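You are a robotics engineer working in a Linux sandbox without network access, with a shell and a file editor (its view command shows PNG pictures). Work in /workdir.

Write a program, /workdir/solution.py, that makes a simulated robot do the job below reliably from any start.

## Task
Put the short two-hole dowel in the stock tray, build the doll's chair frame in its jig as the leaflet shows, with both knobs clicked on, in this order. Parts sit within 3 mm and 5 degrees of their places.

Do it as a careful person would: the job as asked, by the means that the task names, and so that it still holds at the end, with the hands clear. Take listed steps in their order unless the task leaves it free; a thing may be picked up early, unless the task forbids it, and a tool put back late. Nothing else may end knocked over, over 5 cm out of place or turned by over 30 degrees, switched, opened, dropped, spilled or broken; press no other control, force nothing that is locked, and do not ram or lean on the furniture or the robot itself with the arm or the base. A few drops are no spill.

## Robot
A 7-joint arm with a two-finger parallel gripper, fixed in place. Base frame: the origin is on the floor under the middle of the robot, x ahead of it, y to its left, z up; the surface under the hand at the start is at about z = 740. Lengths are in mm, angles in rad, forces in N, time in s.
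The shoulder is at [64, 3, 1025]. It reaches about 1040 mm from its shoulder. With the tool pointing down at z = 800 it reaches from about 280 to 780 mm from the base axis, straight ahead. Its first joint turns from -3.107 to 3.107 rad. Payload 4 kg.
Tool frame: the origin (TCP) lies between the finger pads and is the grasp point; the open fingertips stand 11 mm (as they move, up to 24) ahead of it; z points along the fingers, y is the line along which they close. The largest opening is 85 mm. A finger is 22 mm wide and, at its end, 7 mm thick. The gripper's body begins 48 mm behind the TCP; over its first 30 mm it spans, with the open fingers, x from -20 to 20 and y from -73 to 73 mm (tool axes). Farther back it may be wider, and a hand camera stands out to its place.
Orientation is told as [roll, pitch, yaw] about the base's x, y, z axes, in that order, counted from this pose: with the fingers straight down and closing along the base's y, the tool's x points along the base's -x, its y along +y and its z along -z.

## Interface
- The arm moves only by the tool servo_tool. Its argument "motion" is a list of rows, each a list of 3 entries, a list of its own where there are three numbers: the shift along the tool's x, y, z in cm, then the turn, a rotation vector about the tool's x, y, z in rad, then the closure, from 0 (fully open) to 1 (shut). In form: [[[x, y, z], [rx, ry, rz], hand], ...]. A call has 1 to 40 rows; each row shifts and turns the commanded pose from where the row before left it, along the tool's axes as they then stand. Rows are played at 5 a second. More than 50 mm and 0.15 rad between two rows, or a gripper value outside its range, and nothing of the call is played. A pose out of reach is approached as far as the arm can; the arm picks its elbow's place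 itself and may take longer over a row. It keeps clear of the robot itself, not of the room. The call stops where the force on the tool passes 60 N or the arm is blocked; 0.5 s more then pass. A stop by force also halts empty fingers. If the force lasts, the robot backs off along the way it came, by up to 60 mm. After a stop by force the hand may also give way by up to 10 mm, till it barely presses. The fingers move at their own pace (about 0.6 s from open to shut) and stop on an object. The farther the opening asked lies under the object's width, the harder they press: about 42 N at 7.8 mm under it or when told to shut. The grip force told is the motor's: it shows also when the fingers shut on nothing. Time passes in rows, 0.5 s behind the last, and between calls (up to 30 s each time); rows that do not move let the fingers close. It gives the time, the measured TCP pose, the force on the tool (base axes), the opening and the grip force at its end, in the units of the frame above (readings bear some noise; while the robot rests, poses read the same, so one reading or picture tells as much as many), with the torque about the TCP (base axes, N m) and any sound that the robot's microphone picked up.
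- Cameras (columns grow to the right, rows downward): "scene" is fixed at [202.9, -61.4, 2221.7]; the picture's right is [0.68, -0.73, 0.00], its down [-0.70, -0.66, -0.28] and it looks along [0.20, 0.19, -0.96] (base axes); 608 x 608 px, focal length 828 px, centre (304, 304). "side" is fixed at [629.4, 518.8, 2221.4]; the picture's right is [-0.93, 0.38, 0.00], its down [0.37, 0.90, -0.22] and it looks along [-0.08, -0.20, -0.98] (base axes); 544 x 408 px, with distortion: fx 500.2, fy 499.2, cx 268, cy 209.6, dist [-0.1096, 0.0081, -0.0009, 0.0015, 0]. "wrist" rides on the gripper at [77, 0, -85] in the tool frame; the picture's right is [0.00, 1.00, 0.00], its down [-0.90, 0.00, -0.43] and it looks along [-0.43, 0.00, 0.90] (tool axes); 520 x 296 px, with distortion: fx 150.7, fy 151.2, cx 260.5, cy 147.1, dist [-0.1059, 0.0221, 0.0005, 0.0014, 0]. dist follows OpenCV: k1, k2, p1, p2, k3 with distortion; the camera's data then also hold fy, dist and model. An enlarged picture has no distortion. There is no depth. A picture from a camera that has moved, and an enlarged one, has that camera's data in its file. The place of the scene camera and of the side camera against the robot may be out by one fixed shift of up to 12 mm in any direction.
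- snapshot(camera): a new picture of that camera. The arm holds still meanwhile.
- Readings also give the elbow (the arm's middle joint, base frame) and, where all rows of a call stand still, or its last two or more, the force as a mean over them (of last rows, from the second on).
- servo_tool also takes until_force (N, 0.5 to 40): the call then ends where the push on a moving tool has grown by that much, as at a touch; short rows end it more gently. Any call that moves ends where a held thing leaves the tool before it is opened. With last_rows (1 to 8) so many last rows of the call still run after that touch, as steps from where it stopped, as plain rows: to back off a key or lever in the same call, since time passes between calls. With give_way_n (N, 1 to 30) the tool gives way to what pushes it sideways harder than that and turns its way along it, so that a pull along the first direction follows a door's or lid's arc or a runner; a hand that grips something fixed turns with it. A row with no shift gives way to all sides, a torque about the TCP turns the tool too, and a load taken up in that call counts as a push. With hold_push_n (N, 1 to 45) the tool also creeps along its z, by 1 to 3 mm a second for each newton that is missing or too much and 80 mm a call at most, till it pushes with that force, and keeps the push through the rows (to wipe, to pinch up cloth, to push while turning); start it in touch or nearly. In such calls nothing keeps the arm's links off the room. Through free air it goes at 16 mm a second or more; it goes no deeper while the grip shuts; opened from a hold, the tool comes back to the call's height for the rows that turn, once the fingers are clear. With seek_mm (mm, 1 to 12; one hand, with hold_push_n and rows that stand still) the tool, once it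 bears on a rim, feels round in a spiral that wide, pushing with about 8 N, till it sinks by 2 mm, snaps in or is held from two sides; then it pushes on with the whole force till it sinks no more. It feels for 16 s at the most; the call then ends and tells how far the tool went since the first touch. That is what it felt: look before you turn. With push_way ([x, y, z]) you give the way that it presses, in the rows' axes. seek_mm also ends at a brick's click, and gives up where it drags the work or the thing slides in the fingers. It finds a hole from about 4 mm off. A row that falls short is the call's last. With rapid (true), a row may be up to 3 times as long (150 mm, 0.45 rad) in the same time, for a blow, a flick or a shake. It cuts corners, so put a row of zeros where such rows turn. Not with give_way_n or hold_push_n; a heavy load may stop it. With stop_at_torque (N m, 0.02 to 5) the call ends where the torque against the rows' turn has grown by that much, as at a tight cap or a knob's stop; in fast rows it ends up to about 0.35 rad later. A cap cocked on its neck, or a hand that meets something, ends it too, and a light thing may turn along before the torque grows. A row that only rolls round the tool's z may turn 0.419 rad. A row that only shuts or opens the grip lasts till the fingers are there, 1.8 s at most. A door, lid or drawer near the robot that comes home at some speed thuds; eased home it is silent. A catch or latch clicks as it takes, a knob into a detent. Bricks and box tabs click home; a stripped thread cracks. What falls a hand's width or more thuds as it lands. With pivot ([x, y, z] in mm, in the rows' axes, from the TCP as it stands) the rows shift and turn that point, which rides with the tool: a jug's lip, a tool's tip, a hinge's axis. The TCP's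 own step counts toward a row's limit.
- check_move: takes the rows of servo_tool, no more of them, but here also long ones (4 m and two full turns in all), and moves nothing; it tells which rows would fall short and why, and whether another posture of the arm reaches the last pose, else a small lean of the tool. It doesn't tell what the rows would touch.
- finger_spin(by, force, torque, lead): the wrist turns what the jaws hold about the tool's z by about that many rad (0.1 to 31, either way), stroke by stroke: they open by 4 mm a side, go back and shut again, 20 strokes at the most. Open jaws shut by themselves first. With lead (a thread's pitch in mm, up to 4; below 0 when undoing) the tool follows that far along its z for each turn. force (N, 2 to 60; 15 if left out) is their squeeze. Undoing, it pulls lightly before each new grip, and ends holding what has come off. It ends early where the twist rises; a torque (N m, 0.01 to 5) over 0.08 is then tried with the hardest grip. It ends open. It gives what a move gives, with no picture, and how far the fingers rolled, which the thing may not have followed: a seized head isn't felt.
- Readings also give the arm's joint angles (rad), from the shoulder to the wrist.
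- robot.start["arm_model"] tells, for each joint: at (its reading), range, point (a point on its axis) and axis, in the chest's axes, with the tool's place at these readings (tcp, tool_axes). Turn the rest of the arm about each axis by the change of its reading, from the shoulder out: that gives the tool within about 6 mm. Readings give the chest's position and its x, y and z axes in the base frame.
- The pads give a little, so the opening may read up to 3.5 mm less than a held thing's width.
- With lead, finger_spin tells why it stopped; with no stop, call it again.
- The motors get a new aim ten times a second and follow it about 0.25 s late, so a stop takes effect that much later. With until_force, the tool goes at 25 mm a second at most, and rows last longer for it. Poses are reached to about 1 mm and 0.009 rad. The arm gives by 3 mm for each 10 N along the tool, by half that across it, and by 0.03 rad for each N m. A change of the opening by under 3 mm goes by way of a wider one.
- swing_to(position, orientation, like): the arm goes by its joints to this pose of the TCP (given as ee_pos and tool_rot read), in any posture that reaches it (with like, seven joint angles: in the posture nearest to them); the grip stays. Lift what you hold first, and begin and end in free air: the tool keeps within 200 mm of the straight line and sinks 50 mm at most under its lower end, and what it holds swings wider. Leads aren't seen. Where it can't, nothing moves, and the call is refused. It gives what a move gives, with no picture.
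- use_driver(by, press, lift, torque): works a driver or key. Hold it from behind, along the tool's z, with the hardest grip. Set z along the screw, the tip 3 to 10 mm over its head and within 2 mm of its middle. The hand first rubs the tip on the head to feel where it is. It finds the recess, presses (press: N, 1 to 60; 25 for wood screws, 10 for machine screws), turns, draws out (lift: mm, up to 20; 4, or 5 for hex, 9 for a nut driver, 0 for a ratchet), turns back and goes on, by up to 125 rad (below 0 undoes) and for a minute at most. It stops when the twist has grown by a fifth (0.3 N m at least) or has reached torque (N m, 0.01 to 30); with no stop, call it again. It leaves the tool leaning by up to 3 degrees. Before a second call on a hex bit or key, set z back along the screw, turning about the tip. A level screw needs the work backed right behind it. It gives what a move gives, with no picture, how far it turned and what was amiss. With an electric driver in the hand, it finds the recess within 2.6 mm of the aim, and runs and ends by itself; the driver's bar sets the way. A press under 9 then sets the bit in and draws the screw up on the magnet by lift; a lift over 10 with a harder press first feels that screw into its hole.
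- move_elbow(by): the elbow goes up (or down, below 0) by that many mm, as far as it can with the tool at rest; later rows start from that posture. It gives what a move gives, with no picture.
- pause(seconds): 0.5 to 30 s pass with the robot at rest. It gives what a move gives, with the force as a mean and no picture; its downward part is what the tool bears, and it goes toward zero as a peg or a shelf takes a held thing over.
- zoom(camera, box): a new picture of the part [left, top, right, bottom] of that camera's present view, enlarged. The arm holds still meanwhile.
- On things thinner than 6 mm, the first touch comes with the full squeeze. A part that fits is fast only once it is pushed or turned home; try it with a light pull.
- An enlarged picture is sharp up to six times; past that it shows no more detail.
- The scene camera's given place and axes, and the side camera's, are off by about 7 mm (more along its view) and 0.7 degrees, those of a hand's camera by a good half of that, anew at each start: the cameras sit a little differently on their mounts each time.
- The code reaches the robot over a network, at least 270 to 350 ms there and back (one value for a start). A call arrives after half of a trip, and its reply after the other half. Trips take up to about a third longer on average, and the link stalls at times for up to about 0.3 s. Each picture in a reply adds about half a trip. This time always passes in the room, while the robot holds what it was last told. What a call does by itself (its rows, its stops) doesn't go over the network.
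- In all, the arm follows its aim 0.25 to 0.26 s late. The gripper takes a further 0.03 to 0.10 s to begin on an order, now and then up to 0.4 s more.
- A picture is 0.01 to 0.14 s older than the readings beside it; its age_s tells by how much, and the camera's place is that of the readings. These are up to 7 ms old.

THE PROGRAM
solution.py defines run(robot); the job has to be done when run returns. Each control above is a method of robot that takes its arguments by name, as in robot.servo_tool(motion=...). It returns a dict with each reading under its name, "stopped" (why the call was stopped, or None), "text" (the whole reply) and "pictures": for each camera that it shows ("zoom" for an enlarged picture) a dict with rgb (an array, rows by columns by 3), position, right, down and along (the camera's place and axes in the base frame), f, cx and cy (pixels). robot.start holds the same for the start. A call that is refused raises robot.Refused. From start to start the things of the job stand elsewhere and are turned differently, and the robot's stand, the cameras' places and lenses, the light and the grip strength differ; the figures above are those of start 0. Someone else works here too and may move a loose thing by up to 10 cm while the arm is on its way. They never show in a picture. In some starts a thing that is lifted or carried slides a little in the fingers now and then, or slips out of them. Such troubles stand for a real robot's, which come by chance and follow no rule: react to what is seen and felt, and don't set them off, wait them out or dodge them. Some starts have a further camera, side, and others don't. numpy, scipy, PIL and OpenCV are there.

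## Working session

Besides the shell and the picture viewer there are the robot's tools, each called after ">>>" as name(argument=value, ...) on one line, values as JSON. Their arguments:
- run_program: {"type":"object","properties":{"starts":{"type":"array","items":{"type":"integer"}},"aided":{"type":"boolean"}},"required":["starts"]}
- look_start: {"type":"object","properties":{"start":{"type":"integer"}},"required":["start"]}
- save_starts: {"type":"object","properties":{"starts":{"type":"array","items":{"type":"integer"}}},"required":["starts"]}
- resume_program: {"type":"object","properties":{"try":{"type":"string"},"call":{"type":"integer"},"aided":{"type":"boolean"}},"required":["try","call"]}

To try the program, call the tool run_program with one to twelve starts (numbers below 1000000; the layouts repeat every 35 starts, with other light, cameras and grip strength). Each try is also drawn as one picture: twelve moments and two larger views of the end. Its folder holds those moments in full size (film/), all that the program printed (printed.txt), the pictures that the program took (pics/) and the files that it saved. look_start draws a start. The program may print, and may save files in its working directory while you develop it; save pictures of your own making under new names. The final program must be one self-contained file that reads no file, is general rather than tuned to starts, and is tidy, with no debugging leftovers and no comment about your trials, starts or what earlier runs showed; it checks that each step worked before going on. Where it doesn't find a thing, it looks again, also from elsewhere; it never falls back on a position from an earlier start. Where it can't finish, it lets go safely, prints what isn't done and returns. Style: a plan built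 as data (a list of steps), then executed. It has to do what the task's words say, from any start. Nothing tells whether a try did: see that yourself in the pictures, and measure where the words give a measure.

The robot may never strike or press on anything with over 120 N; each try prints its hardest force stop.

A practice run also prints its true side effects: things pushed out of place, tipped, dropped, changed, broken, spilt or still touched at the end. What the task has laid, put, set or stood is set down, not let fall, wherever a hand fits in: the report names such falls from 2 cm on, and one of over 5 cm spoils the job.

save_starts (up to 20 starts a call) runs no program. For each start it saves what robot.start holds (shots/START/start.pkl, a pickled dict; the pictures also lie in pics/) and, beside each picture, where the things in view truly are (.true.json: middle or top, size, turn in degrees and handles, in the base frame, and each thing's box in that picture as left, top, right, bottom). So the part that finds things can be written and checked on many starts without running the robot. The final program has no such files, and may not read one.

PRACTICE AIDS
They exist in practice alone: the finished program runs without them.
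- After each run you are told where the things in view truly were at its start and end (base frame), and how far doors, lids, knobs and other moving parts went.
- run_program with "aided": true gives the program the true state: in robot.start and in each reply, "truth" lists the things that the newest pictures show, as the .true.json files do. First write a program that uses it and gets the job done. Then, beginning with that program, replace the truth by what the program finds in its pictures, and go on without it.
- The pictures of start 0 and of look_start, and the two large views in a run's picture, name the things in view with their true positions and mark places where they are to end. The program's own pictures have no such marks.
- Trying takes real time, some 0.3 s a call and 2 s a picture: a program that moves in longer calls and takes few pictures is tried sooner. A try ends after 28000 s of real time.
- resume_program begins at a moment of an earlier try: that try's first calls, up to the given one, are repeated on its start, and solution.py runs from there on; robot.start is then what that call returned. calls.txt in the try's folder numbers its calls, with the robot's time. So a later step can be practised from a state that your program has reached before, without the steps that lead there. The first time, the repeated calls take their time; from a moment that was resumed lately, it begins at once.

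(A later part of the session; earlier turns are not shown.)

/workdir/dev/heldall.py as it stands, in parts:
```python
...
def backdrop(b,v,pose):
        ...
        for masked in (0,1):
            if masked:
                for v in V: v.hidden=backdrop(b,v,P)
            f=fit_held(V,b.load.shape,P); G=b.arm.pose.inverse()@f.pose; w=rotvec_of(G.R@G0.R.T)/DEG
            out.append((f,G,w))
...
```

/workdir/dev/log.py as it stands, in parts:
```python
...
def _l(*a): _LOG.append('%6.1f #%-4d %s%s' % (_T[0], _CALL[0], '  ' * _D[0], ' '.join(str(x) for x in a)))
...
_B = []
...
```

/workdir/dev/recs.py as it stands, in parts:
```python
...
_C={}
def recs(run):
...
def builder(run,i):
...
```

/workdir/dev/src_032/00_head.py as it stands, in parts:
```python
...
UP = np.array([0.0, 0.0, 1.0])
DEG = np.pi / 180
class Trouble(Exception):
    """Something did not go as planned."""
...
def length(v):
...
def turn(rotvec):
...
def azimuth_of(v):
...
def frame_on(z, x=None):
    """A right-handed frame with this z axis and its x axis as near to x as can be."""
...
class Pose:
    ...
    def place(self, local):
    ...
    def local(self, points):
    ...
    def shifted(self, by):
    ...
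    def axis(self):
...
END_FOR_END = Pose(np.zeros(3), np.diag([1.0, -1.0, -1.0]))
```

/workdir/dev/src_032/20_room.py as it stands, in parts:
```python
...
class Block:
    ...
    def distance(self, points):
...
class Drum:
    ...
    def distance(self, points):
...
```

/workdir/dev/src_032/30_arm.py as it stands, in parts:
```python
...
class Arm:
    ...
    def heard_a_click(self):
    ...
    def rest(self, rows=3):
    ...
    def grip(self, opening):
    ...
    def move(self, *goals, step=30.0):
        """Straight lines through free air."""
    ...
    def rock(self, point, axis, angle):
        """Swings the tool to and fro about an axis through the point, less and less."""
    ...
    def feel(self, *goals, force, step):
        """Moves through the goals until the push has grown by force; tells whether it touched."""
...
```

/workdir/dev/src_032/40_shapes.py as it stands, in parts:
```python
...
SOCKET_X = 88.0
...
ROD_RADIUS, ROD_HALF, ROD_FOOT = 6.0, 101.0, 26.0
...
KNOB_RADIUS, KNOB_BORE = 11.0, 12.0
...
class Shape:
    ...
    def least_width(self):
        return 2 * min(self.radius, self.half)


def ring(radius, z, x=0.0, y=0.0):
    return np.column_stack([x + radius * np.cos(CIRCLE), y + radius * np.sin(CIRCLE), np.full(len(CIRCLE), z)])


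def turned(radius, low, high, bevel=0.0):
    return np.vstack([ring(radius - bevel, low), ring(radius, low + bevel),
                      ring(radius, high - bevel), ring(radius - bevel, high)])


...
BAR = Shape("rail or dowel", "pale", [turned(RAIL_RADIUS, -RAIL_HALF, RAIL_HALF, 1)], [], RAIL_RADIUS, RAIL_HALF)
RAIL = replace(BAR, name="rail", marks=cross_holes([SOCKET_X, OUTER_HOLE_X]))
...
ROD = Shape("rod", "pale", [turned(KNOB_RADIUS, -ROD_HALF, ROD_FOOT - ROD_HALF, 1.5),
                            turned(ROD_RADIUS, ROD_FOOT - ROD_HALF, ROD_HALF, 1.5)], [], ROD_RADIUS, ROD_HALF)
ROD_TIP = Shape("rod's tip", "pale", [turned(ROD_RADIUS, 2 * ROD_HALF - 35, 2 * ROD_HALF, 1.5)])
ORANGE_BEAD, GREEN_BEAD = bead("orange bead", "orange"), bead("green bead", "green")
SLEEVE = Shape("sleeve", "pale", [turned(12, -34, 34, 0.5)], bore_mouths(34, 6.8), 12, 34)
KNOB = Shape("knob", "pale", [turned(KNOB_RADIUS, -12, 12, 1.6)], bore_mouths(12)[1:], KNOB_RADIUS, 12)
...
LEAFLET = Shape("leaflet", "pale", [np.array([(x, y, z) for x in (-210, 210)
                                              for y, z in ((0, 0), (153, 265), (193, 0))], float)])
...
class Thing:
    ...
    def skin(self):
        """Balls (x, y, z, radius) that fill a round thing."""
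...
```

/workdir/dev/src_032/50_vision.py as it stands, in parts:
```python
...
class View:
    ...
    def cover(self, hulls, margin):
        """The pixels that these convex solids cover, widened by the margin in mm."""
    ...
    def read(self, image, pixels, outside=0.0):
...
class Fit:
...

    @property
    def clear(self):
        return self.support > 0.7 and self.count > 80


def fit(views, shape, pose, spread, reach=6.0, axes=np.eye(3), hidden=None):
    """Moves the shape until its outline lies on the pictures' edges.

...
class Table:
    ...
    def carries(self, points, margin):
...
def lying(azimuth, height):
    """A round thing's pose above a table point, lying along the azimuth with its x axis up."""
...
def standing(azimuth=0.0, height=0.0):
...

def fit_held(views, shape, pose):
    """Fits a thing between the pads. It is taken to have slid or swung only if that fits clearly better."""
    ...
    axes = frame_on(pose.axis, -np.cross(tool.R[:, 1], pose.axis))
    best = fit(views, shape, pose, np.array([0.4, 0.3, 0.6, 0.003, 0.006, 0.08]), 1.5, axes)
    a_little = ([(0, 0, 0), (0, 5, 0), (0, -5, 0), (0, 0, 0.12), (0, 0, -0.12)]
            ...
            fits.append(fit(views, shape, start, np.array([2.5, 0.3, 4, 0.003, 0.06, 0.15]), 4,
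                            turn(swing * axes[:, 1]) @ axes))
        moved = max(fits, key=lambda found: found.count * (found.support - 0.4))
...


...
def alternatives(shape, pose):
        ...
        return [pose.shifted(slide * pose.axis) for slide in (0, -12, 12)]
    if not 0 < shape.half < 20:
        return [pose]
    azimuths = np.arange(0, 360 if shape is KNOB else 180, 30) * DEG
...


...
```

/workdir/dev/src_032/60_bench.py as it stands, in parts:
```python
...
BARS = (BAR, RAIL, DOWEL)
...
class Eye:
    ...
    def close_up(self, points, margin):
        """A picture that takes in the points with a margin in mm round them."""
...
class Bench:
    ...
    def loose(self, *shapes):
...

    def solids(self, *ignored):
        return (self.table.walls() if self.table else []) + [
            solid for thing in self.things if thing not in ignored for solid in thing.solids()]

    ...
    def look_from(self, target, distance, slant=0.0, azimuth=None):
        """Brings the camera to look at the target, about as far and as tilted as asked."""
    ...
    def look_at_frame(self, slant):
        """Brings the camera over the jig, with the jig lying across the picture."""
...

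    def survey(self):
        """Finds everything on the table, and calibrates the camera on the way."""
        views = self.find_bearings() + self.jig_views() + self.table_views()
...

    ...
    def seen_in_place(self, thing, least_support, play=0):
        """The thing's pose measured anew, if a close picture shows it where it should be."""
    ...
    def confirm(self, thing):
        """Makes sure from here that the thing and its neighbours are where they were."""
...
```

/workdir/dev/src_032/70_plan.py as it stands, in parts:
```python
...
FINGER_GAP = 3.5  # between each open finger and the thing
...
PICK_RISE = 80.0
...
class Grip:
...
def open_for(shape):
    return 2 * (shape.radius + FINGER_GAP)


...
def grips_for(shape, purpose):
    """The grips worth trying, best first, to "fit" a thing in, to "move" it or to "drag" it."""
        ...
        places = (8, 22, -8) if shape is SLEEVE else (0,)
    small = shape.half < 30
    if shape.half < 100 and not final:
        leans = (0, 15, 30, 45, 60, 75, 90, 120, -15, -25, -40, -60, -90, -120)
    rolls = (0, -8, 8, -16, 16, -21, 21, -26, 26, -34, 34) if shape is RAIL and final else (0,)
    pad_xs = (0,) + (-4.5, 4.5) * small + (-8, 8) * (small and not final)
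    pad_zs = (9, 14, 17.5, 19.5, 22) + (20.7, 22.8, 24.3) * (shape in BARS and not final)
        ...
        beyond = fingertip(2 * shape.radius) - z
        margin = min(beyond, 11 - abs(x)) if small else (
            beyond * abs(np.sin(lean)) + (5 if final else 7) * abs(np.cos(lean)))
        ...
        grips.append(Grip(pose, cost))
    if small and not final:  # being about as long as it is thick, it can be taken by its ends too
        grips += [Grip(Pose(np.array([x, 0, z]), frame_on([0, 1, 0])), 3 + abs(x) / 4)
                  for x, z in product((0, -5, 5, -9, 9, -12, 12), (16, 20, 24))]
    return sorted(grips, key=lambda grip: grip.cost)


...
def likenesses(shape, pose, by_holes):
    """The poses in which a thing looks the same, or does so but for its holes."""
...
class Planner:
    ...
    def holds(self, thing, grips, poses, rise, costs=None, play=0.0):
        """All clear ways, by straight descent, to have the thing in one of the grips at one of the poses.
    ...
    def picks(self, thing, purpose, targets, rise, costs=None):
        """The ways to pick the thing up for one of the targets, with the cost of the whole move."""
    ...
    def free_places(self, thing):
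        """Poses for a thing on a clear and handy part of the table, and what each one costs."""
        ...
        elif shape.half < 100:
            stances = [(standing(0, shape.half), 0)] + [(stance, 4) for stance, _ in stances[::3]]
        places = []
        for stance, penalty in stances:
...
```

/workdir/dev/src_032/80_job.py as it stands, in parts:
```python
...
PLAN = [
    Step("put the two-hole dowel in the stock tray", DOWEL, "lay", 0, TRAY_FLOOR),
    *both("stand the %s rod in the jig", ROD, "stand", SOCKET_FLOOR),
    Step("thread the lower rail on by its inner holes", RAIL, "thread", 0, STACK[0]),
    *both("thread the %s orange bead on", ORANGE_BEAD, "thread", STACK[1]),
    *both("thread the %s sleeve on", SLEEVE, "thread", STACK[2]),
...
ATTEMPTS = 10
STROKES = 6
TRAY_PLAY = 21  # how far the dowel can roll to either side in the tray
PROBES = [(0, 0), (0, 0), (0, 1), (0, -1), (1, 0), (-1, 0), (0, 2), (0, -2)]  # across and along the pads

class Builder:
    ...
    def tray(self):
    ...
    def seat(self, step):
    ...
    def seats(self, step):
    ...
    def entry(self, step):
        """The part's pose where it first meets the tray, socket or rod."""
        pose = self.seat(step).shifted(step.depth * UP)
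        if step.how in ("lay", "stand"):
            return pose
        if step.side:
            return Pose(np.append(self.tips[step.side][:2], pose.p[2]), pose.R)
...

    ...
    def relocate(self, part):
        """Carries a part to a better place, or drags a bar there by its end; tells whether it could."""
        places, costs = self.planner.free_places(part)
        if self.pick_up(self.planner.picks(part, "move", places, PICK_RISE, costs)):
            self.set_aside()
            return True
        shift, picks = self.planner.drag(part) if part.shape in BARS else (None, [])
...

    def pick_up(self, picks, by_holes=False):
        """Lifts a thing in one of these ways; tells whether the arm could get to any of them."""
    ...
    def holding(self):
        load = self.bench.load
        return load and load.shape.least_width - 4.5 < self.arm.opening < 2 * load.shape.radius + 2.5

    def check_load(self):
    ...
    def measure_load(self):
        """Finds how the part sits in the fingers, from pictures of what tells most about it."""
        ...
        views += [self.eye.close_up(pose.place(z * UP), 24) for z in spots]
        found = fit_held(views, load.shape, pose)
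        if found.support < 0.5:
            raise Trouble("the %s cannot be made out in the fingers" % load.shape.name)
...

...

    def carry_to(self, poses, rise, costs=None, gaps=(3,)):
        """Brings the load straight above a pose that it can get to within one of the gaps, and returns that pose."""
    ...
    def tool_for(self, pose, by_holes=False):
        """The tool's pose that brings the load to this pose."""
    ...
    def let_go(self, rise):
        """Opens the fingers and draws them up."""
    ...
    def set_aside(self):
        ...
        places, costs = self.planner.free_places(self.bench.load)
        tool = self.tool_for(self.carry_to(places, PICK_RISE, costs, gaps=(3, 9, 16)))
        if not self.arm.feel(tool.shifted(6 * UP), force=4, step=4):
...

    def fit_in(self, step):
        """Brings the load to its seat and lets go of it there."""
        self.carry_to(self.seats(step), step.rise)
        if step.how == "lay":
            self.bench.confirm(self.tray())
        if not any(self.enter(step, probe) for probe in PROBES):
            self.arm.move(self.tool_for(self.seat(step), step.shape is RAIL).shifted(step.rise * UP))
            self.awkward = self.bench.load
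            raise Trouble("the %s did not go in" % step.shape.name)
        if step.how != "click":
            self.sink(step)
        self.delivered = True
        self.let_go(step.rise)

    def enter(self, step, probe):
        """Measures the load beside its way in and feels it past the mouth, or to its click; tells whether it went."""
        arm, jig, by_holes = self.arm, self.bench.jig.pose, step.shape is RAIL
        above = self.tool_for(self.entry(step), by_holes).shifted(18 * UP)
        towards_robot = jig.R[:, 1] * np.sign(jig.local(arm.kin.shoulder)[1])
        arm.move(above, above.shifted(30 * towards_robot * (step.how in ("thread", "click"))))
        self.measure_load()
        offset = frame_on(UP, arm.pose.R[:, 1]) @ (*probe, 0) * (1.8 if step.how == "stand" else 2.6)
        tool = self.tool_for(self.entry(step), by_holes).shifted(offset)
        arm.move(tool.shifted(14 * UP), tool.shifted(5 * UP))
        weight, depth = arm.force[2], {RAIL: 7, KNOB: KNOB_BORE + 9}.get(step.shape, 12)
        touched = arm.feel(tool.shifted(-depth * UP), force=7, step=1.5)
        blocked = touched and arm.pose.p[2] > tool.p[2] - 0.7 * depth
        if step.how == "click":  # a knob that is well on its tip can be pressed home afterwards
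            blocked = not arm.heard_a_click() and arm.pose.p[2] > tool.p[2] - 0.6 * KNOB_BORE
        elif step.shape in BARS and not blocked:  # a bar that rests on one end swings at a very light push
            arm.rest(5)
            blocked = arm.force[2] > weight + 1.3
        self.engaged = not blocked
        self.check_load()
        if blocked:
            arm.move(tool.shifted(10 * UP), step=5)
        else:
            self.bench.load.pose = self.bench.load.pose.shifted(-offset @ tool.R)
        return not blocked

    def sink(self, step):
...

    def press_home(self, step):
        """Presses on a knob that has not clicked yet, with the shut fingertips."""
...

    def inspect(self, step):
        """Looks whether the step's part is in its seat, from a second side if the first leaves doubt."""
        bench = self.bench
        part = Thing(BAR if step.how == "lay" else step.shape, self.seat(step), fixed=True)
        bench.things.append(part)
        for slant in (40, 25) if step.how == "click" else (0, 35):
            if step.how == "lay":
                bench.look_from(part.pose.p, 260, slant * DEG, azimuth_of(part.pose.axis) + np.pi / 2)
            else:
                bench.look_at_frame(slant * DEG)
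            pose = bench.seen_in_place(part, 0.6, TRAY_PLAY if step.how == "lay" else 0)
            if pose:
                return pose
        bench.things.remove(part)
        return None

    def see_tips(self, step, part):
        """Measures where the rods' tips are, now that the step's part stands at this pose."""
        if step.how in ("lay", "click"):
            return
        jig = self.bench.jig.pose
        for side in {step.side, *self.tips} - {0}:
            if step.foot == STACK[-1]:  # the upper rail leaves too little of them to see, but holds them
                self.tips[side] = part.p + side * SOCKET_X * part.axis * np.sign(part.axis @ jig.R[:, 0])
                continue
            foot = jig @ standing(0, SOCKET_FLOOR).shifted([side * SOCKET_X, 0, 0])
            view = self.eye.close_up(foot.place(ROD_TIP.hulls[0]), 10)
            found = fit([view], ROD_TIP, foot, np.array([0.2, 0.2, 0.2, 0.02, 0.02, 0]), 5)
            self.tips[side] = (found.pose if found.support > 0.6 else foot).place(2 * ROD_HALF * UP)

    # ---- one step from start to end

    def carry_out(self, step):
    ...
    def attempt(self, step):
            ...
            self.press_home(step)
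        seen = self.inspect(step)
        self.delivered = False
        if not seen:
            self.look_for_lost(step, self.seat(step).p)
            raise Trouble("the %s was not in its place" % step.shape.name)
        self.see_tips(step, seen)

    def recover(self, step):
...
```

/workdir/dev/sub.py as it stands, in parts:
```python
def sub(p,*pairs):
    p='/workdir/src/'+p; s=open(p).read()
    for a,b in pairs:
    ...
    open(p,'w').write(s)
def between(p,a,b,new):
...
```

```bash
cd /workdir; for f in runs/03[23]*/log.txt; do awk '/> sink  put/{p=1} p&&/servo_tool/{l=$0} p&&/> let_go/{print (l ~ /stopped/) ? "touch" : "none " l; exit}' $f; done | cut -c1-150 | sort | uniq -c
cat > /tmp/e.py <<'E'
exec(open('/workdir/dev/sub.py').read())
sub('80_job.py',
('''        found = fit_held(views, load.shape, pose)
''','''        found = fit_held(views, self.bench.backdrops(views), load.shape, pose)
'''),
('''        places, costs = self.planner.free_places(part)
        if self.pick_up(self.planner.picks(part, "move", places, PICK_RISE, costs)):
''','''        places, costs = self.planner.free_places(part)
        just_above = [place.shifted(GAPS[0] * UP) for place in places]
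        if self.pick_up(self.planner.picks(part, "move", just_above, PICK_RISE, costs)):
'''),
('costs=None, gaps=(3,)):','costs=None, gaps=GAPS[:1]):'),
('costs, gaps=(3, 9, 16)))','costs, GAPS))'),
('''STROKES = 6
''','''STROKES = 6
GAPS = (3, 9, 16)  # how far above its place a load may be when the fingers get no lower
'''))
between('80_job.py','    def fit_in(self, step):','    def press_home','''    def fit_in(self, step):
        """Brings the load to its seat and lets go of it there."""
        self.carry_to(self.seats(step), step.rise)
        if step.how == "lay":
            self.bench.confirm(self.tray())
        for probe in PROBES:
            offset = frame_on(UP, self.arm.pose.R[:, 1]) @ (*probe, 0) * (1.8 if step.how == "stand" else 2.6)
            if self.enter(step, offset) and (step.how == "click" or self.sink(step, offset)):
                self.delivered = True
                return self.let_go(step.rise)
            if step.on_rods:  # they have play in their sockets, and a miss may push them aside
                self.draw_back(step)
                self.bench.look_at_frame(0)
                self.see_tips()
                self.carry_to(self.seats(step), step.rise)
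        self.draw_back(step)
        self.awkward = self.bench.load
        raise Trouble("the %s did not go in" % step.shape.name)

    def draw_back(self, step):
        """Lifts the load straight up to the height at which it was brought in."""
        sunk = self.seat(step).p[2] + step.rise - self.arm.pose.place(self.bench.load.pose.p)[2]
        self.arm.move(self.arm.aim.shifted(sunk * UP), step=10)

    def enter(self, step, offset):
        """Measures the load beside its way in and feels it past the mouth, or to its click; tells whether it went."""
        arm, jig, by_holes = self.arm, self.bench.jig.pose, step.shape is RAIL
        above = self.tool_for(self.entry(step), by_holes).shifted(18 * UP)
        towards_robot = jig.R[:, 1] * np.sign(jig.local(arm.kin.shoulder)[1])
        arm.move(above, above.shifted(30 * towards_robot * step.on_rods))
        self.measure_load()
        tool = self.tool_for(self.entry(step), by_holes).shifted(offset)
        arm.move(tool.shifted(14 * UP), tool.shifted(5 * UP))
        weight, depth = arm.force[2], {RAIL: 7, KNOB: KNOB_BORE + 9}.get(step.shape, 12)
        touched = arm.feel(tool.shifted(-depth * UP), force=7, step=1.5)
        blocked = touched and arm.pose.p[2] > tool.p[2] - 0.7 * depth
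        if step.how == "click":  # a knob that is well on its tip can be pressed home afterwards
            blocked = not arm.heard_a_click() and arm.pose.p[2] > tool.p[2] - 0.6 * KNOB_BORE
        elif step.shape in BARS and not blocked:  # a bar that rests on one end swings at a very light push
            arm.rest(5)
            blocked = arm.force[2] > weight + 1.3
        self.engaged = not blocked
        self.check_load()
        if blocked:
            arm.move(tool.shifted(10 * UP), step=5)
        return not blocked

    def sink(self, step, offset):
        """Lowers the load, rocking it where it binds; tells whether it came to bear on its seat."""
        arm, load = self.arm, self.bench.load
        tool = self.tool_for(self.seat(step), step.shape is RAIL).shifted(offset)
        for force in (5, 5, 6, 8, 10, 12):
            bears = (arm.feel(tool.shifted(6 * UP), force=force, step=4)
                     or arm.feel(tool.shifted(-10 * UP), force=force, step=1.2))
            self.check_load()
            if step.on_rods and not bears:  # it has gone down beside them
                self.engaged = False
                return False
            if not bears or arm.pose.p[2] < tool.p[2] + (4 if force < 6 else min(14, step.depth / 3)):
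                return True
            pose = arm.pose @ load.pose
            if step.shape is RAIL:
                arm.rock(pose.p, pose.axis, 4.5 * DEG)
            arm.rock(pose.p, arm.pose.R[:, 1], 2.5 * DEG)
        raise Trouble("the %s binds" % step.shape.name)

''')
between('80_job.py','    def inspect(self, step):','    # ---- one step from','''    def inspect(self, step):
        """Whether the step's part is seen in its seat, from a second side if the first leaves doubt."""
        bench = self.bench
        part = Thing(BAR if step.how == "lay" else step.shape, self.seat(step), fixed=True)
        bench.things.append(part)
        for slant in (40, 25) if step.how == "click" else (0, 35):
            if step.how == "lay":
                bench.look_from(part.pose.p, 260, slant * DEG, azimuth_of(part.pose.axis) + np.pi / 2)
            else:
                bench.look_at_frame(slant * DEG)
            if bench.seen_in_place(part, 0.6, TRAY_PLAY if step.how == "lay" else 0):
                return True
        bench.things.remove(part)
        return False

    def see_tips(self):
        """Measures from here where the tips of the standing rods are."""
        bench, jig = self.bench, self.bench.jig.pose
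        rails = bench.built(RAIL)
        if len(rails) == 2:  # the upper rail leaves too little of them to see, but holds them
            rail = bench.seen_in_place(rails[1], 0.6) or rails[1].pose
            along = rail.axis * np.sign(rail.axis @ jig.R[:, 0])
            self.tips = {side: rail.p + side * SOCKET_X * along for side in (-1, 1)}
            return
        for rod in bench.built(ROD):
            foot = rod.pose.shifted(-ROD_HALF * UP)
            view = self.eye.close_up(foot.place(ROD_TIP.hulls[0]), 10)
            found = fit([view], ROD_TIP, foot, np.array([0.2, 0.2, 0.2, 0.02, 0.02, 0]), 5)
            side = np.sign(jig.local(foot.p)[0])
            self.tips[side] = (found.pose if found.support > 0.6 else foot).place(2 * ROD_HALF * UP)

''')
sub('80_job.py',
('''        seen = self.inspect(step)
        self.delivered = False
        if not seen:
''','''        seated = self.inspect(step)
        self.delivered = False
        if not seated:
'''),
('''        self.see_tips(step, seen)
''','''        if step.how in ("stand", "thread"):
            self.see_tips()
'''),
('''    @property
    def depth(self):
''','''    @property
    def on_rods(self):
        return self.how in ("thread", "click")

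    @property
    def depth(self):
'''),
('''        if step.how in ("lay", "stand"):
            return pose
''','''        if not step.on_rods:
            return pose
'''))
sub('60_bench.py',
('''    def solids(self, *ignored):
''','''    def built(self, shape):
        return [thing for thing in self.things if thing.shape is shape and thing.fixed]

    def solids(self, *ignored):
'''),
('''    def survey(self):
''','''    def backdrops(self, views):
        """What hides the load's outline in each view, or stands behind it in the same colour."""
        shape = self.load.shape
        alike = [thing.pose.place(hull) for thing in self.things for hull in thing.shape.hulls
                 if thing.shape.colour == shape.colour and thing.shape is not LEAFLET]
        core = (self.arm.pose @ self.load.pose).place(turned(shape.radius - 3, -shape.half, shape.half))
        return [view.hidden | (view.cover(alike, 2.0) > view.cover([core], 0)) for view in views]

    def survey(self):
'''))
sub('50_vision.py',
('def fit_held(views, shape, pose):','def fit_held(views, hidden, shape, pose):'),
('0.006, 0.08]), 1.5, axes)','0.006, 0.08]), 1.5, axes, hidden)'),
('turn(swing * axes[:, 1]) @ axes))','turn(swing * axes[:, 1]) @ axes, hidden))'))
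sub('70_plan.py',
('leans = (0, 15, 30, 45, 60, 75, 90, 120, -15, -25, -40, -60, -90, -120)','leans = (0, 15, 30, 45, 60, 75, 90, 120, 135, 150, -15, -25, -40, -60, -90, -120, -135)'))
E
python /tmp/e.py
sed -i 's/f=fit_held(V,b.load.shape,P)/f=fit_held(V,b.backdrops(V),b.load.shape,P)/' dev/recs.py
python - <<'E'
s=open('/workdir/dev/heldall.py').read()
s=s.replace("""            if masked:
                for v in V: v.hidden=backdrop(b,v,P)
            f=fit_held(V,b.load.shape,P)""","""            f=fit_held(V,b.backdrops(V) if masked else None,b.load.shape,P)""")
open('/workdir/dev/heldall.py','w').write(s)
E
for n in rod "orange bead" "green bead"; do python dev/heldall.py "$n" $(ls runs | grep '^033_') > /tmp/h1.txt; python - /tmp/h1.txt <<'E'
import re,sys,numpy as np
D=[]
for l in open(sys.argv[1]):
    a=re.findall(r'([\d.]+) n(\d+) dp\[(.*?)\] sw(\S+)',l)
    p=[np.array(x[2].split(),float) for x in a]; d=np.linalg.norm(p[0]-p[1]); D.append((float(a[0][0]),float(a[1][0]),int(a[0][1]),int(a[1][1]),d))
    if d>0.6 or 'BLK' in l: print(l.strip()[:150])
D=np.array(D); print(len(D),np.median(D,0),D.min(0))
E
done
```

```text
     24 touch
start242 21 BLK d 0.0 0.94 n273 dp[-0.2  0.1 -0.1] sw0.2 ro-1.9 | 0.95 n262 dp[-0.2  0.1 -0.1] sw0.2 ro-1.8
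start243 21 BLK d 0.0 1.00 n274 dp[-0.5  0.1  0.1] sw0.3 ro0.7 | 1.00 n270 dp[-0.5  0.1  0.1] sw0.3 ro0.7
start247 28 BLK d 0.0 0.99 n295 dp[ 0.1 -0.1 -0.1] sw0.1 ro2.7 | 0.99 n295 dp[ 0.1 -0.1 -0.1] sw0.1 ro2.7
start250 21 BLK d 0.0 0.88 n274 dp[ 0.1  0.  -0.1] sw0.2 ro0.3 | 0.88 n272 dp[ 0.1  0.  -0.1] sw0.2 ro0.3
start251 28 BLK d 0.0 0.90 n289 dp[0.2 0.  0.2] sw0.4 ro2.3 | 0.90 n289 dp[0.2 0.  0.2] sw0.4 ro2.3
29 [  0.95   0.95 274.   270.     0.  ] [  0.83   0.83 199.   199.     0.  ]
24 [  0.96   0.96 205.   205.     0.  ] [  0.85   0.85 110.   110.     0.  ]
24 [  0.9   0.9 212.5 212.5   0. ] [  0.82   0.82 182.   182.     0.  ]
```

```bash
cd /workdir; cat > /tmp/e.py <<'E'
exec(open('/workdir/dev/sub.py').read())
sub('80_job.py',
('''            if step.on_rods and not bears:  # it has gone down beside them
''','''            if not bears:  # it has gone down beside the rods
'''),
('if not bears or arm.pose.p[2] <','if arm.pose.p[2] <'))
E
python /tmp/e.py
cat > dev/mc.py <<'E'
"""small parts dropped at random: is there a plan?  usage: mc.py seed n runs..."""
exec(open('/workdir/dev/recs.py').read())
import collections
rng=np.random.default_rng(int(sys.argv[1])); N=int(sys.argv[2]); tally=collections.Counter()
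for run in sys.argv[3:]:
    R=recs(run)[1]
    for shape,k in ((KNOB,12),(GREEN_BEAD,8),(SLEEVE,6)):
        step=PLAN[k]; assert step.shape is shape
        i=next(i for i,r in enumerate(R) if sum(t[3] for t in r[2]['things'])==k+1)
        B=builder(run,i); b=B.bench; P=B.planner; b.load=None
        b.things.remove(b.loose(shape)[0])
        for _ in range(N):
            while True:
                kind=rng.choice(['lying','lying','up','down'] if shape is KNOB else ['lying','lying','up'])
                st={'lying':lying(rng.uniform(0,6.3),shape.radius),'up':standing(0,shape.half),'down':standing(0,shape.half)@END_FOR_END}[kind]
                p=b.jig.pose.p+np.append(rng.normal(0,170,2),0); th=Thing(shape,st.shifted(p)); sk=th.skin()
                gap=min((s.distance(sk[:,:3])-sk[:,3]+1).min() for s in b.solids())
                if gap>0 and b.table.carries(p,10): break
            b.things.append(th); t0=time.time()
            res='fit' if P.picks(th,'fit',B.seats(step),step.rise) else None
            if not res:
                places,costs=P.free_places(th)
                res='move' if P.picks(th,'move',[q.shifted(3*UP) for q in places],PICK_RISE,costs) else 'NONE'
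            tally[shape.name,kind,res]+=1
            if res=='NONE':
                near=min(b.things[:-1],key=lambda t:t.distance(p+10*UP))
                print(run[4:],shape.name,kind,b.table.pose.local(p)[:2].round(),'gap %.0f'%gap,near.shape.name,'r %.0f'%length((p-b.arm.kin.shoulder)[:2]),'ax',(th.pose.axis@near.pose.R).round(1),flush=True)
            b.things.remove(th)
    _C.clear()
for k in sorted(tally): print(*k,tally[k])
E
(timeout 560 python dev/mc.py 1 14 033_start242 033_start245 > /tmp/m1.txt 2>&1 & timeout 560 python dev/mc.py 2 14 033_start248 033_start252 > /tmp/m2.txt 2>&1; wait); cat /tmp/m1.txt /tmp/m2.txt
```

```text
start242 green bead lying [-141. -112.] gap 5 jig r 545 ax [1. 0. 0.]
start245 knob lying [-45. -14.] gap 15 jig r 623 ax [0.8 0.5 0. ]
start245 knob down [456. 211.] gap 65 rack r 1017 ax [ 0. -0. -1.]
start245 green bead lying [-17. -29.] gap 0 jig r 612 ax [-0.4 -0.9  0. ]
green bead lying NONE 2
green bead lying fit 14
green bead lying move 1
green bead up fit 11
knob down NONE 1
knob down move 4
knob lying NONE 1
knob lying fit 10
knob lying move 6
knob up fit 6
sleeve lying fit 14
sleeve lying move 2
sleeve up fit 12
start248 knob down [138. -89.] gap 3 jig r 581 ax [ 0.  0. -1.]
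start248 knob down [  58. -208.] gap 3 tray r 438 ax [ 0. -0. -1.]
start248 green bead lying [231. -81.] gap 4 rack r 641 ax [ 0.7 -0.7  0. ]
start252 knob lying [-97. -19.] gap 12 jig r 673 ax [1.  0.3 0. ]
start252 knob lying [-120.  -21.] gap 10 jig r 674 ax [ 0.6 -0.8  0. ]
start252 sleeve lying [-205. -224.] gap 0 tray r 501 ax [-1.   0.3  0. ]
start252 sleeve up [-358.  300.] gap 38 leaflet r 1045 ax [0. 0. 1.]
green bead lying NONE 1
green bead lying fit 17
green bead lying move 3
green bead up fit 7
knob down NONE 2
knob down move 2
knob lying NONE 2
knob lying fit 9
knob lying move 5
knob up fit 8
sleeve lying NONE 1
sleeve lying fit 11
sleeve lying move 3
sleeve up NONE 1
sleeve up fit 12
```

```bash
cd /workdir; cat > /tmp/e.py <<'E'
exec(open('/workdir/dev/sub.py').read())
sub('40_shapes.py',
('''        return 2 * min(self.radius, self.half)
''','''        return 2 * min(self.radius, self.half)

    @property
    def stubby(self):
        """Whether it is about as long as it is thick, so that it may lie or be gripped any way round."""
        return 0 < self.half < 1.5 * self.radius

    @property
    def most_width(self):
        return 2 * (length(self.hulls[0]).max() if self.stubby else self.radius)
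'''))
sub('50_vision.py',('    if not 0 < shape.half < 20:\n','    if not shape.stubby:\n'))
sub('70_plan.py',
('    return 2 * (shape.radius + FINGER_GAP)\n','    return max(2 * (shape.radius + FINGER_GAP), shape.most_width + FINGER_GAP)\n'),
('''    small = shape.half < 30
''',''),
('leans = (0, 15, 30, 45, 60, 75, 90, 120, 135, 150, -15, -25, -40, -60, -90, -120, -135)',
 'leans = (0, 15, 30, 45, 60, 75, 90, 120, 135, 150, 180, -15, -25, -40, -60, -90, -120, -135, -155)'),
('(-4.5, 4.5) * small + (-8, 8) * (small and not final)','(-4.5, 4.5) * shape.stubby + (-8, 8) * (shape.stubby and not final)'),
('11 - abs(x)) if small else (','11 - abs(x)) if shape.stubby else ('),
('''    if small and not final:  # being about as long as it is thick, it can be taken by its ends too
        grips += [Grip(Pose(np.array([x, 0, z]), frame_on([0, 1, 0])), 3 + abs(x) / 4)
                  for x, z in product((0, -5, 5, -9, 9, -12, 12), (16, 20, 24))]
    return sorted(grips, key=lambda grip: grip.cost)
''','''    if shape.stubby and not final:
        grips += odd_grips()
    return sorted(grips, key=lambda grip: grip.cost)


def odd_grips():
    """Grips that take a stubby thing by its ends, or askew so that it turns between the closing pads."""
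    askew = [turn([0, lean, 0]) @ (0, np.sin(skew), np.cos(skew)) for lean, skew in product(
        np.arange(0, 360, 30) * DEG, np.array([22, -22, 45, -45, 68, -68]) * DEG)]
    return ([Grip(Pose(np.array([x, 0, z]), frame_on([0, 1, 0])), 3 + abs(x) / 4)
             for x, z in product((0, -5, 5, -9, 9, -12, 12), (16, 20, 24))]
            + [Grip(Pose(np.array([x, 0, z]), frame_on(axis)), 7 + abs(x) / 4)
               for axis, x, z in product(askew, (0, -5, 5), (16, 20))])
'''),
('''            stances = [(standing(0, shape.half), 0)] + [(stance, 4) for stance, _ in stances[::3]]
''','''            upright = standing(0, shape.half)
            stances = ([(upright, 0)] + [(stance, 4) for stance, _ in stances[::3]]
                       + [(upright @ END_FOR_END, 14)] * (shape is KNOB))
'''))
sub('80_job.py',('self.arm.opening < 2 * load.shape.radius + 2.5','self.arm.opening < load.shape.most_width + 2.5'))
E
python /tmp/e.py
sed -i "s/            tally\[shape.name,kind,res\]+=1/            tally[shape.name,kind,res]+=1; worst=max(globals().get('worst',0),time.time()-t0)/; \$a print('worst',worst)" dev/mc.py
(timeout 570 python dev/mc.py 1 14 033_start242 033_start245 > /tmp/m1.txt 2>&1 & timeout 570 python dev/mc.py 2 14 033_start248 033_start252 > /tmp/m2.txt 2>&1; wait); cat /tmp/m1.txt /tmp/m2.txt | grep -v " fit "; python /tmp/w2.py
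```

```text
start245 knob down [456. 211.] gap 65 rack r 1017 ax [ 0. -0. -1.]
green bead lying move 3
knob down NONE 1
knob down move 4
knob lying move 7
sleeve lying move 2
worst 42.37379217147827
start248 knob down [138. -89.] gap 3 jig r 581 ax [ 0.  0. -1.]
start252 knob lying [-97. -19.] gap 12 jig r 673 ax [1.  0.3 0. ]
start252 knob lying [-120.  -21.] gap 10 jig r 674 ax [ 0.6 -0.8  0. ]
start252 sleeve lying [-205. -224.] gap 0 tray r 501 ax [-1.   0.3  0. ]
start252 sleeve up [-358.  300.] gap 38 leaflet r 1045 ax [0. 0. 1.]
green bead lying move 4
knob down NONE 1
knob down move 3
knob lying NONE 2
knob lying move 5
sleeve lying NONE 1
sleeve lying move 3
sleeve up NONE 1
worst 36.37972331047058
true 22 0 0 []
true 26 0 0 []
along 22 2 2 [(array([-9,  0, 24]), 30, np.float64(13.0)), (array([-9,  0, 24]), 30, np.float64(13.4))]
along 26 4 4 [(array([-5,  0, 24]), 30, np.float64(12.8)), (array([-9,  0, 24]), 30, np.float64(12.9))]
across 22 0 0 []
across 26 0 0 []
up 22 0 0 []
up 26 0 0 []
diag 22 0 0 []
diag 26 0 0 []
836.7028768589241
```

```bash
cd /workdir; diff -r src dev/src_032 | grep -c '^[<>]'; cat > /tmp/k.py <<'E'
exec(open('/workdir/dev/recs.py').read())
run='033_start252'; R=recs(run)[1]; k=12
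i=next(i for i,r in enumerate(R) if sum(t[3] for t in r[2]['things'])==k+1)
B=builder(run,i); b=B.bench; P=B.planner; b.load=None; b.things.remove(b.loose(KNOB)[0])
for t in b.things:
    if not t.fixed or t is b.jig: print(t.shape.name,b.table.pose.local(t.pose.p).round(),b.jig.pose.local(t.pose.p).round())
for xy,ax in (((-97,-19),(1,.3,0)),((-120,-21),(.6,-.8,0))):
    p=b.table.pose.place((*xy,11)); th=Thing(KNOB,Pose(p,frame_on(b.jig.pose.R@ax,UP))); b.things.append(th)
    print(b.jig.pose.local(p), 'leaflet gap',b.loose(LEAFLET)[0].distance(p))
    G=grips_for(KNOB,'move'); L=likenesses(KNOB,th.pose,False)
    print(len(G),len(P.holds(th,G,L,PICK_RISE)))
    lf=b.loose(LEAFLET)[0]; b.things.remove(lf); print('no leaflet',len(P.holds(th,G,L,PICK_RISE))); b.things.append(lf)
    b.things.remove(th)
E
python /tmp/k.py
```

```text
158
leaflet [ 50. 102.   0.] [ -52. -180.    0.]
jig [ -2. -78.   0.] [0. 0. 0.]
tray [-139. -281.    0.] [138. 203.   0.]
rack [ 303. -197.    0.] [-305.  120.    0.]
[ 94.83 -58.92  11.  ] leaflet gap 121.0
1213 0
no leaflet 0
[117.83 -56.95  11.  ] leaflet gap 123.0
1213 0
no leaflet 0
```

```bash
cd /workdir; cat > dev/drop.py <<'E'

# ---- development: provoked drops and misses
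_rng = np.random.default_rng(0); _DROPS = set(); _MISS = {}; _STEP = [None]; _CARRY = [False]
_co = Builder.carry_out
def _carry_out(self, step):
    global _rng
    if _STEP[0] is None:
        _rng = np.random.default_rng(int(abs(self.bench.jig.pose.p[0]) * 1000) + SEED)
        _DROPS.update(_rng.choice(14, NDROPS, replace=False).tolist())
        for k in _rng.choice([3, 10 + 1, 12, 13, 5, 6, 9], NMISS, replace=False): _MISS[int(k)] = _rng.choice([5., -5., 13., -13.])
        print('drops', sorted(_DROPS), 'misses', {k: float(v) for k, v in _MISS.items()})
    _STEP[0] = PLAN.index(step)
    return _co(self, step)
Builder.carry_out = _carry_out
_hop0 = Arm._hop
def _hop(self, pose, q):
    if _B[0].bench.load and _STEP[0] in _DROPS and length(pose.p - self.pose.p) > 100:
        qm = self.q + _rng.uniform(0.1, 1) * (q - self.q); p, R, _ = self.kin.forward(qm[None])
        if _hop0(self, Pose(p[0], R[0]), qm):
            _DROPS.discard(_STEP[0]); c = self.closure; self.grip(45); self.closure = c; self.rest(4)
            raise Trouble('DROP')
    return _hop0(self, pose, q)
Arm._hop = _hop
_enter0 = Builder.enter
def _enter(self, step, offset):
    if _STEP[0] in _MISS:
        offset += _MISS.pop(_STEP[0]) * unit(self.arm.pose.R[:, 1] * (1 - UP)); _l('MISS', offset)
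    return _enter0(self, step, offset)
Builder.enter = _enter
E
cat > dev/build.sh <<'E'
cd /workdir
if [ "$1" = final ]; then cat src/*.py > solution.py
elif [ "$1" = drop ]; then (cat src/*.py dev/log.py; echo "NDROPS, NMISS, SEED = $2, $3, ${4:-0}"; cat dev/drop.py) > solution.py
else cat src/*.py dev/log.py > solution.py; fi; python -m py_compile solution.py && wc -l solution.py
E
grep -n "def _wrap" -B1 -A3 dev/log.py | head -8; awk 'length>120{print FILENAME": "FNR}' src/*.py; sh dev/build.sh drop 1 4; cp -r src dev/src_034
```

```text
37-    return ''
38:def _wrap(owner, name):
39-    f = owner[name] if isinstance(owner, dict) else getattr(owner, name)
40-    def g(*a, **k):
41-        _l('>', name, *[_show(x) for x in a]); _D[0] += 1; t0 = _time.process_time()
2191 solution.py
```

>>> run_program(starts=[7,32], aided=true)

```text
start 7: the program ran to its end; ended at 1168 s after 482 calls; force stops 0; side effects: none; picture: runs/034_start7/film.png
truly, at the start (base frame, mm): short two-hole dowel middle [559.0, 44.0, 765.0], turned -40.0 degrees; stock tray inside top [254.0, 378.0, 745.0], turned 137.0 degrees; knobbed rod middle [630.0, 124.0, 758.0], turned 50.0 degrees; four-hole rail middle [796.0, 286.0, 753.0], turned 127.0 degrees; frame bead middle [480.0, 692.0, 751.0], turned -135.0 degrees; frame bead middle [391.0, 571.0, 751.0], turned -64.0 degrees; corded sleeve middle [357.0, 396.0, 774.0], turned 93.0 degrees; knobbed rod middle [663.0, 163.0, 758.0], turned 50.0 degrees; four-hole rail middle [694.0, 204.0, 765.0], turned -40.0 degrees; frame bead middle [325.0, 626.0, 751.0], turned -99.0 degrees; frame bead middle [442.0, 650.0, 751.0], turned 56.0 degrees; corded sleeve middle [256.0, 552.0, 774.0], turned 65.0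 degrees; end knob middle [429.0, 388.0, 752.0], turned -24.0 degrees; end knob middle [561.0, 503.0, 752.0], turned -146.0 degrees; long dowel rest middle [627.0, 124.0, 748.0], turned -40.0 degrees
truly, at the end (base frame, mm): short two-hole dowel middle [253.0, 380.0, 758.0], turned -43.0 degrees; stock tray inside top [254.0, 378.0, 745.0], turned 137.0 degrees; knobbed rod middle [433.0, 487.0, 847.0], turned 137.0 degrees; four-hole rail middle [495.0, 425.0, 922.0], turned 135.0 degrees; frame bead middle [433.0, 487.0, 808.0], turned -76.0 degrees; frame bead middle [432.0, 487.0, 898.0], turned -63.0 degrees; corded sleeve middle [433.0, 487.0, 853.0], turned 63.0 degrees; knobbed rod middle [557.0, 362.0, 847.0], turned 74.0 degrees; four-hole rail middle [495.0, 425.0, 785.0], turned -45.0 degrees; frame bead middle [557.0, 363.0, 808.0], turned -140.0 degrees; frame bead middle [557.0, 363.0, 898.0], turned 5.0 degrees; corded sleeve middle [558.0, 363.0, 853.0], turned -70.0 degrees; end knob middle [433.0, 487.0, 948.0], turned -13.0 degrees; end knob middle [557.0, 362.0, 948.0], turned -166.0 degrees; stock tray middle [254.0, 378.0, 755.0], turned 137.0 degrees; chair frame leaflet middle [727.0, 582.0, 873.0], turned -46.0 degrees
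drops [2] misses {5: -13.0, 6: -5.0, 3: -5.0, 11: 5.0}
stand the second rod in the jig: DROP
t 1167.1 calls 480 pics 121

start 32: the program ran to its end; ended at 1117 s after 444 calls; force stops 0; side effects: none; picture: runs/034_start32/film.png
truly, at the start (base frame, mm): short two-hole dowel middle [580.0, 118.0, 765.0], turned -63.0 degrees; stock tray inside top [203.0, 367.0, 745.0], turned -54.0 degrees; knobbed rod middle [677.0, 163.0, 758.0], turned 26.0 degrees; four-hole rail middle [630.0, 143.0, 765.0], turned -63.0 degrees; frame bead middle [377.0, 569.0, 751.0], turned -30.0 degrees; frame bead middle [297.0, 445.0, 751.0], turned -16.0 degrees; corded sleeve middle [269.0, 766.0, 774.0], turned 134.0 degrees; knobbed rod middle [722.0, 186.0, 758.0], turned 26.0 degrees; four-hole rail middle [858.0, 182.0, 753.0], turned 107.0 degrees; frame bead middle [346.0, 716.0, 751.0], turned 48.0 degrees; frame bead middle [566.0, 426.0, 751.0], turned -138.0 degrees; corded sleeve middle [276.0, 498.0, 774.0], turned 124.0 degrees; end knob middle [324.0, 541.0, 752.0], turned 126.0 degrees; end knob middle [263.0, 618.0, 752.0], turned 42.0 degrees; long dowel rest middle [673.0, 164.0, 748.0], turned -63.0 degrees; stock tray middle [203.0, 367.0, 755.0], turned -54.0 degrees
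truly, at the end (base frame, mm): short two-hole dowel middle [204.0, 368.0, 758.0], turned -54.0 degrees; stock tray inside top [203.0, 367.0, 745.0], turned -54.0 degrees; knobbed rod middle [397.0, 451.0, 847.0], turned 103.0 degrees; four-hole rail middle [460.0, 389.0, 785.0], turned -45.0 degrees; frame bead middle [397.0, 451.0, 808.0], turned 70.0 degrees; frame bead middle [522.0, 327.0, 898.0], turned -36.0 degrees; corded sleeve middle [522.0, 326.0, 853.0], turned -5.0 degrees; knobbed rod middle [522.0, 327.0, 847.0], turned -31.0 degrees; four-hole rail middle [460.0, 389.0, 922.0], turned 135.0 degrees; frame bead middle [522.0, 327.0, 808.0], turned -52.0 degrees; frame bead middle [398.0, 451.0, 898.0], turned -117.0 degrees; corded sleeve middle [398.0, 451.0, 853.0], turned 124.0 degrees; end knob middle [397.0, 451.0, 948.0], turned 116.0 degrees; end knob middle [522.0, 327.0, 948.0], turned -18.0 degrees; stock tray middle [203.0, 367.0, 755.0], turned -54.0 degrees; chair frame leaflet middle [601.0, 665.0, 873.0], turned -40.0 degrees
drops [13] misses {5: 5.0, 13: 5.0, 6: 5.0, 11: 13.0}
stand the first rod in the jig: the rod has swung in the fingers
t 1116.1 calls 443 pics 112
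```

```bash
cd /workdir; for r in 034_start7 034_start32; do echo $r; grep -h "MISS\|[<!] enter\|[<!] sink\|> see_tips\|tip 0\|! " runs/$r/log.txt | awk '/MISS/{n=9} /! /{print; next} n>0{print; n--}' | cut -c1-130 | sed 's/   */ /g' | head -48; done
```

```text
034_start7
 295.4 #110 ! travel DROP
 295.4 #110 ! carry_to DROP
 295.4 #110 ! fit_in DROP
 295.4 #110 ! attempt DROP
 451.5 #168 MISS [3.5 3.6 0. ]
 461.8 #175 < enter False 
 471.4 #178 > see_tips 
 471.4 #179 tip 0 0.82 95 [-0.2 0.1 0. ]
 471.4 #180 tip 0 0.82 94 [-0.1 -0.2 0. ]
 490.4 #189 < enter True 
 502.8 #192 < sink True 
 516.5 #197 > see_tips 
 516.5 #198 tip 0 0.82 95 [-0. 0. 0.]
 615.7 #241 MISS [ 4.5 12.2 0. ]
 625.7 #246 < enter False 
 641.4 #251 > see_tips 
 641.4 #252 tip 0 0.82 95 [-0.1 0.3 0. ]
 641.4 #253 tip 0 0.82 94 [ 0.3 -0. 0. ]
 661.1 #260 < enter True 
 671.3 #262 < sink True 
 686.6 #268 > see_tips 
 686.6 #269 tip 0 0.74 91 [0. 0.5 0. ]
 735.8 #284 MISS [-4.9 0.8 0. ]
 745.3 #289 < enter False 
 753.9 #292 > see_tips 
 753.9 #293 tip 0 0.82 94 [0. 0.3 0. ]
 753.9 #294 tip 0 0.82 94 [ 0.6 -0. 0. ]
 770.2 #300 < enter True 
 779.7 #302 < sink True 
 791.6 #307 > see_tips 
 791.6 #308 tip 0 0.8 95 [0.1 0.3 0. ]
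1077.4 #436 MISS [-2.5 -4.3 0. ]
1086.3 #441 < enter False 
1094.7 #444 > see_tips 
1110.4 #451 < enter True 
1159.0 #475 < enter True 
034_start32
 244.8 #83 ! measure_load the rod has swung in the fingers
 244.8 #83 ! enter the rod has swung in the fingers
 244.8 #83 ! fit_in the rod has swung in the fingers
 244.8 #83 ! attempt the rod has swung in the fingers
 564.7 #209 MISS [1.7 4.7 0. ]
 573.3 #214 < enter False 
 581.7 #217 > see_tips 
 581.7 #218 tip 0 0.73 92 [-0.3 0.2 0. ]
 581.7 #219 tip 0 0.73 90 [0.3 0. 0. ]
 597.7 #225 < enter True 
 608.1 #227 < sink True 
 620.3 #232 > see_tips 
 620.3 #233 tip 0 0.74 91 [-0.2 0.1 0. ]
 664.6 #247 MISS [4.7 1.7 0. ]
 673.4 #252 < enter False 
 683.4 #255 > see_tips 
 683.4 #256 tip 0 0.73 92 [-0.3 -0.1 0. ]
 683.4 #257 tip 0 0.73 90 [ 0.2 -0.3 0. ]
 700.3 #263 < enter True 
 709.6 #265 < sink True 
 722.7 #270 > see_tips 
 722.7 #271 tip 0 0.71 91 [-0.2 0.2 0. ]
1019.6 #399 MISS [ -4.5 -12.2 0. ]
1028.6 #404 < enter False 
1036.4 #407 > see_tips 
1052.3 #414 < enter True 
1107.8 #438 < enter True 
```

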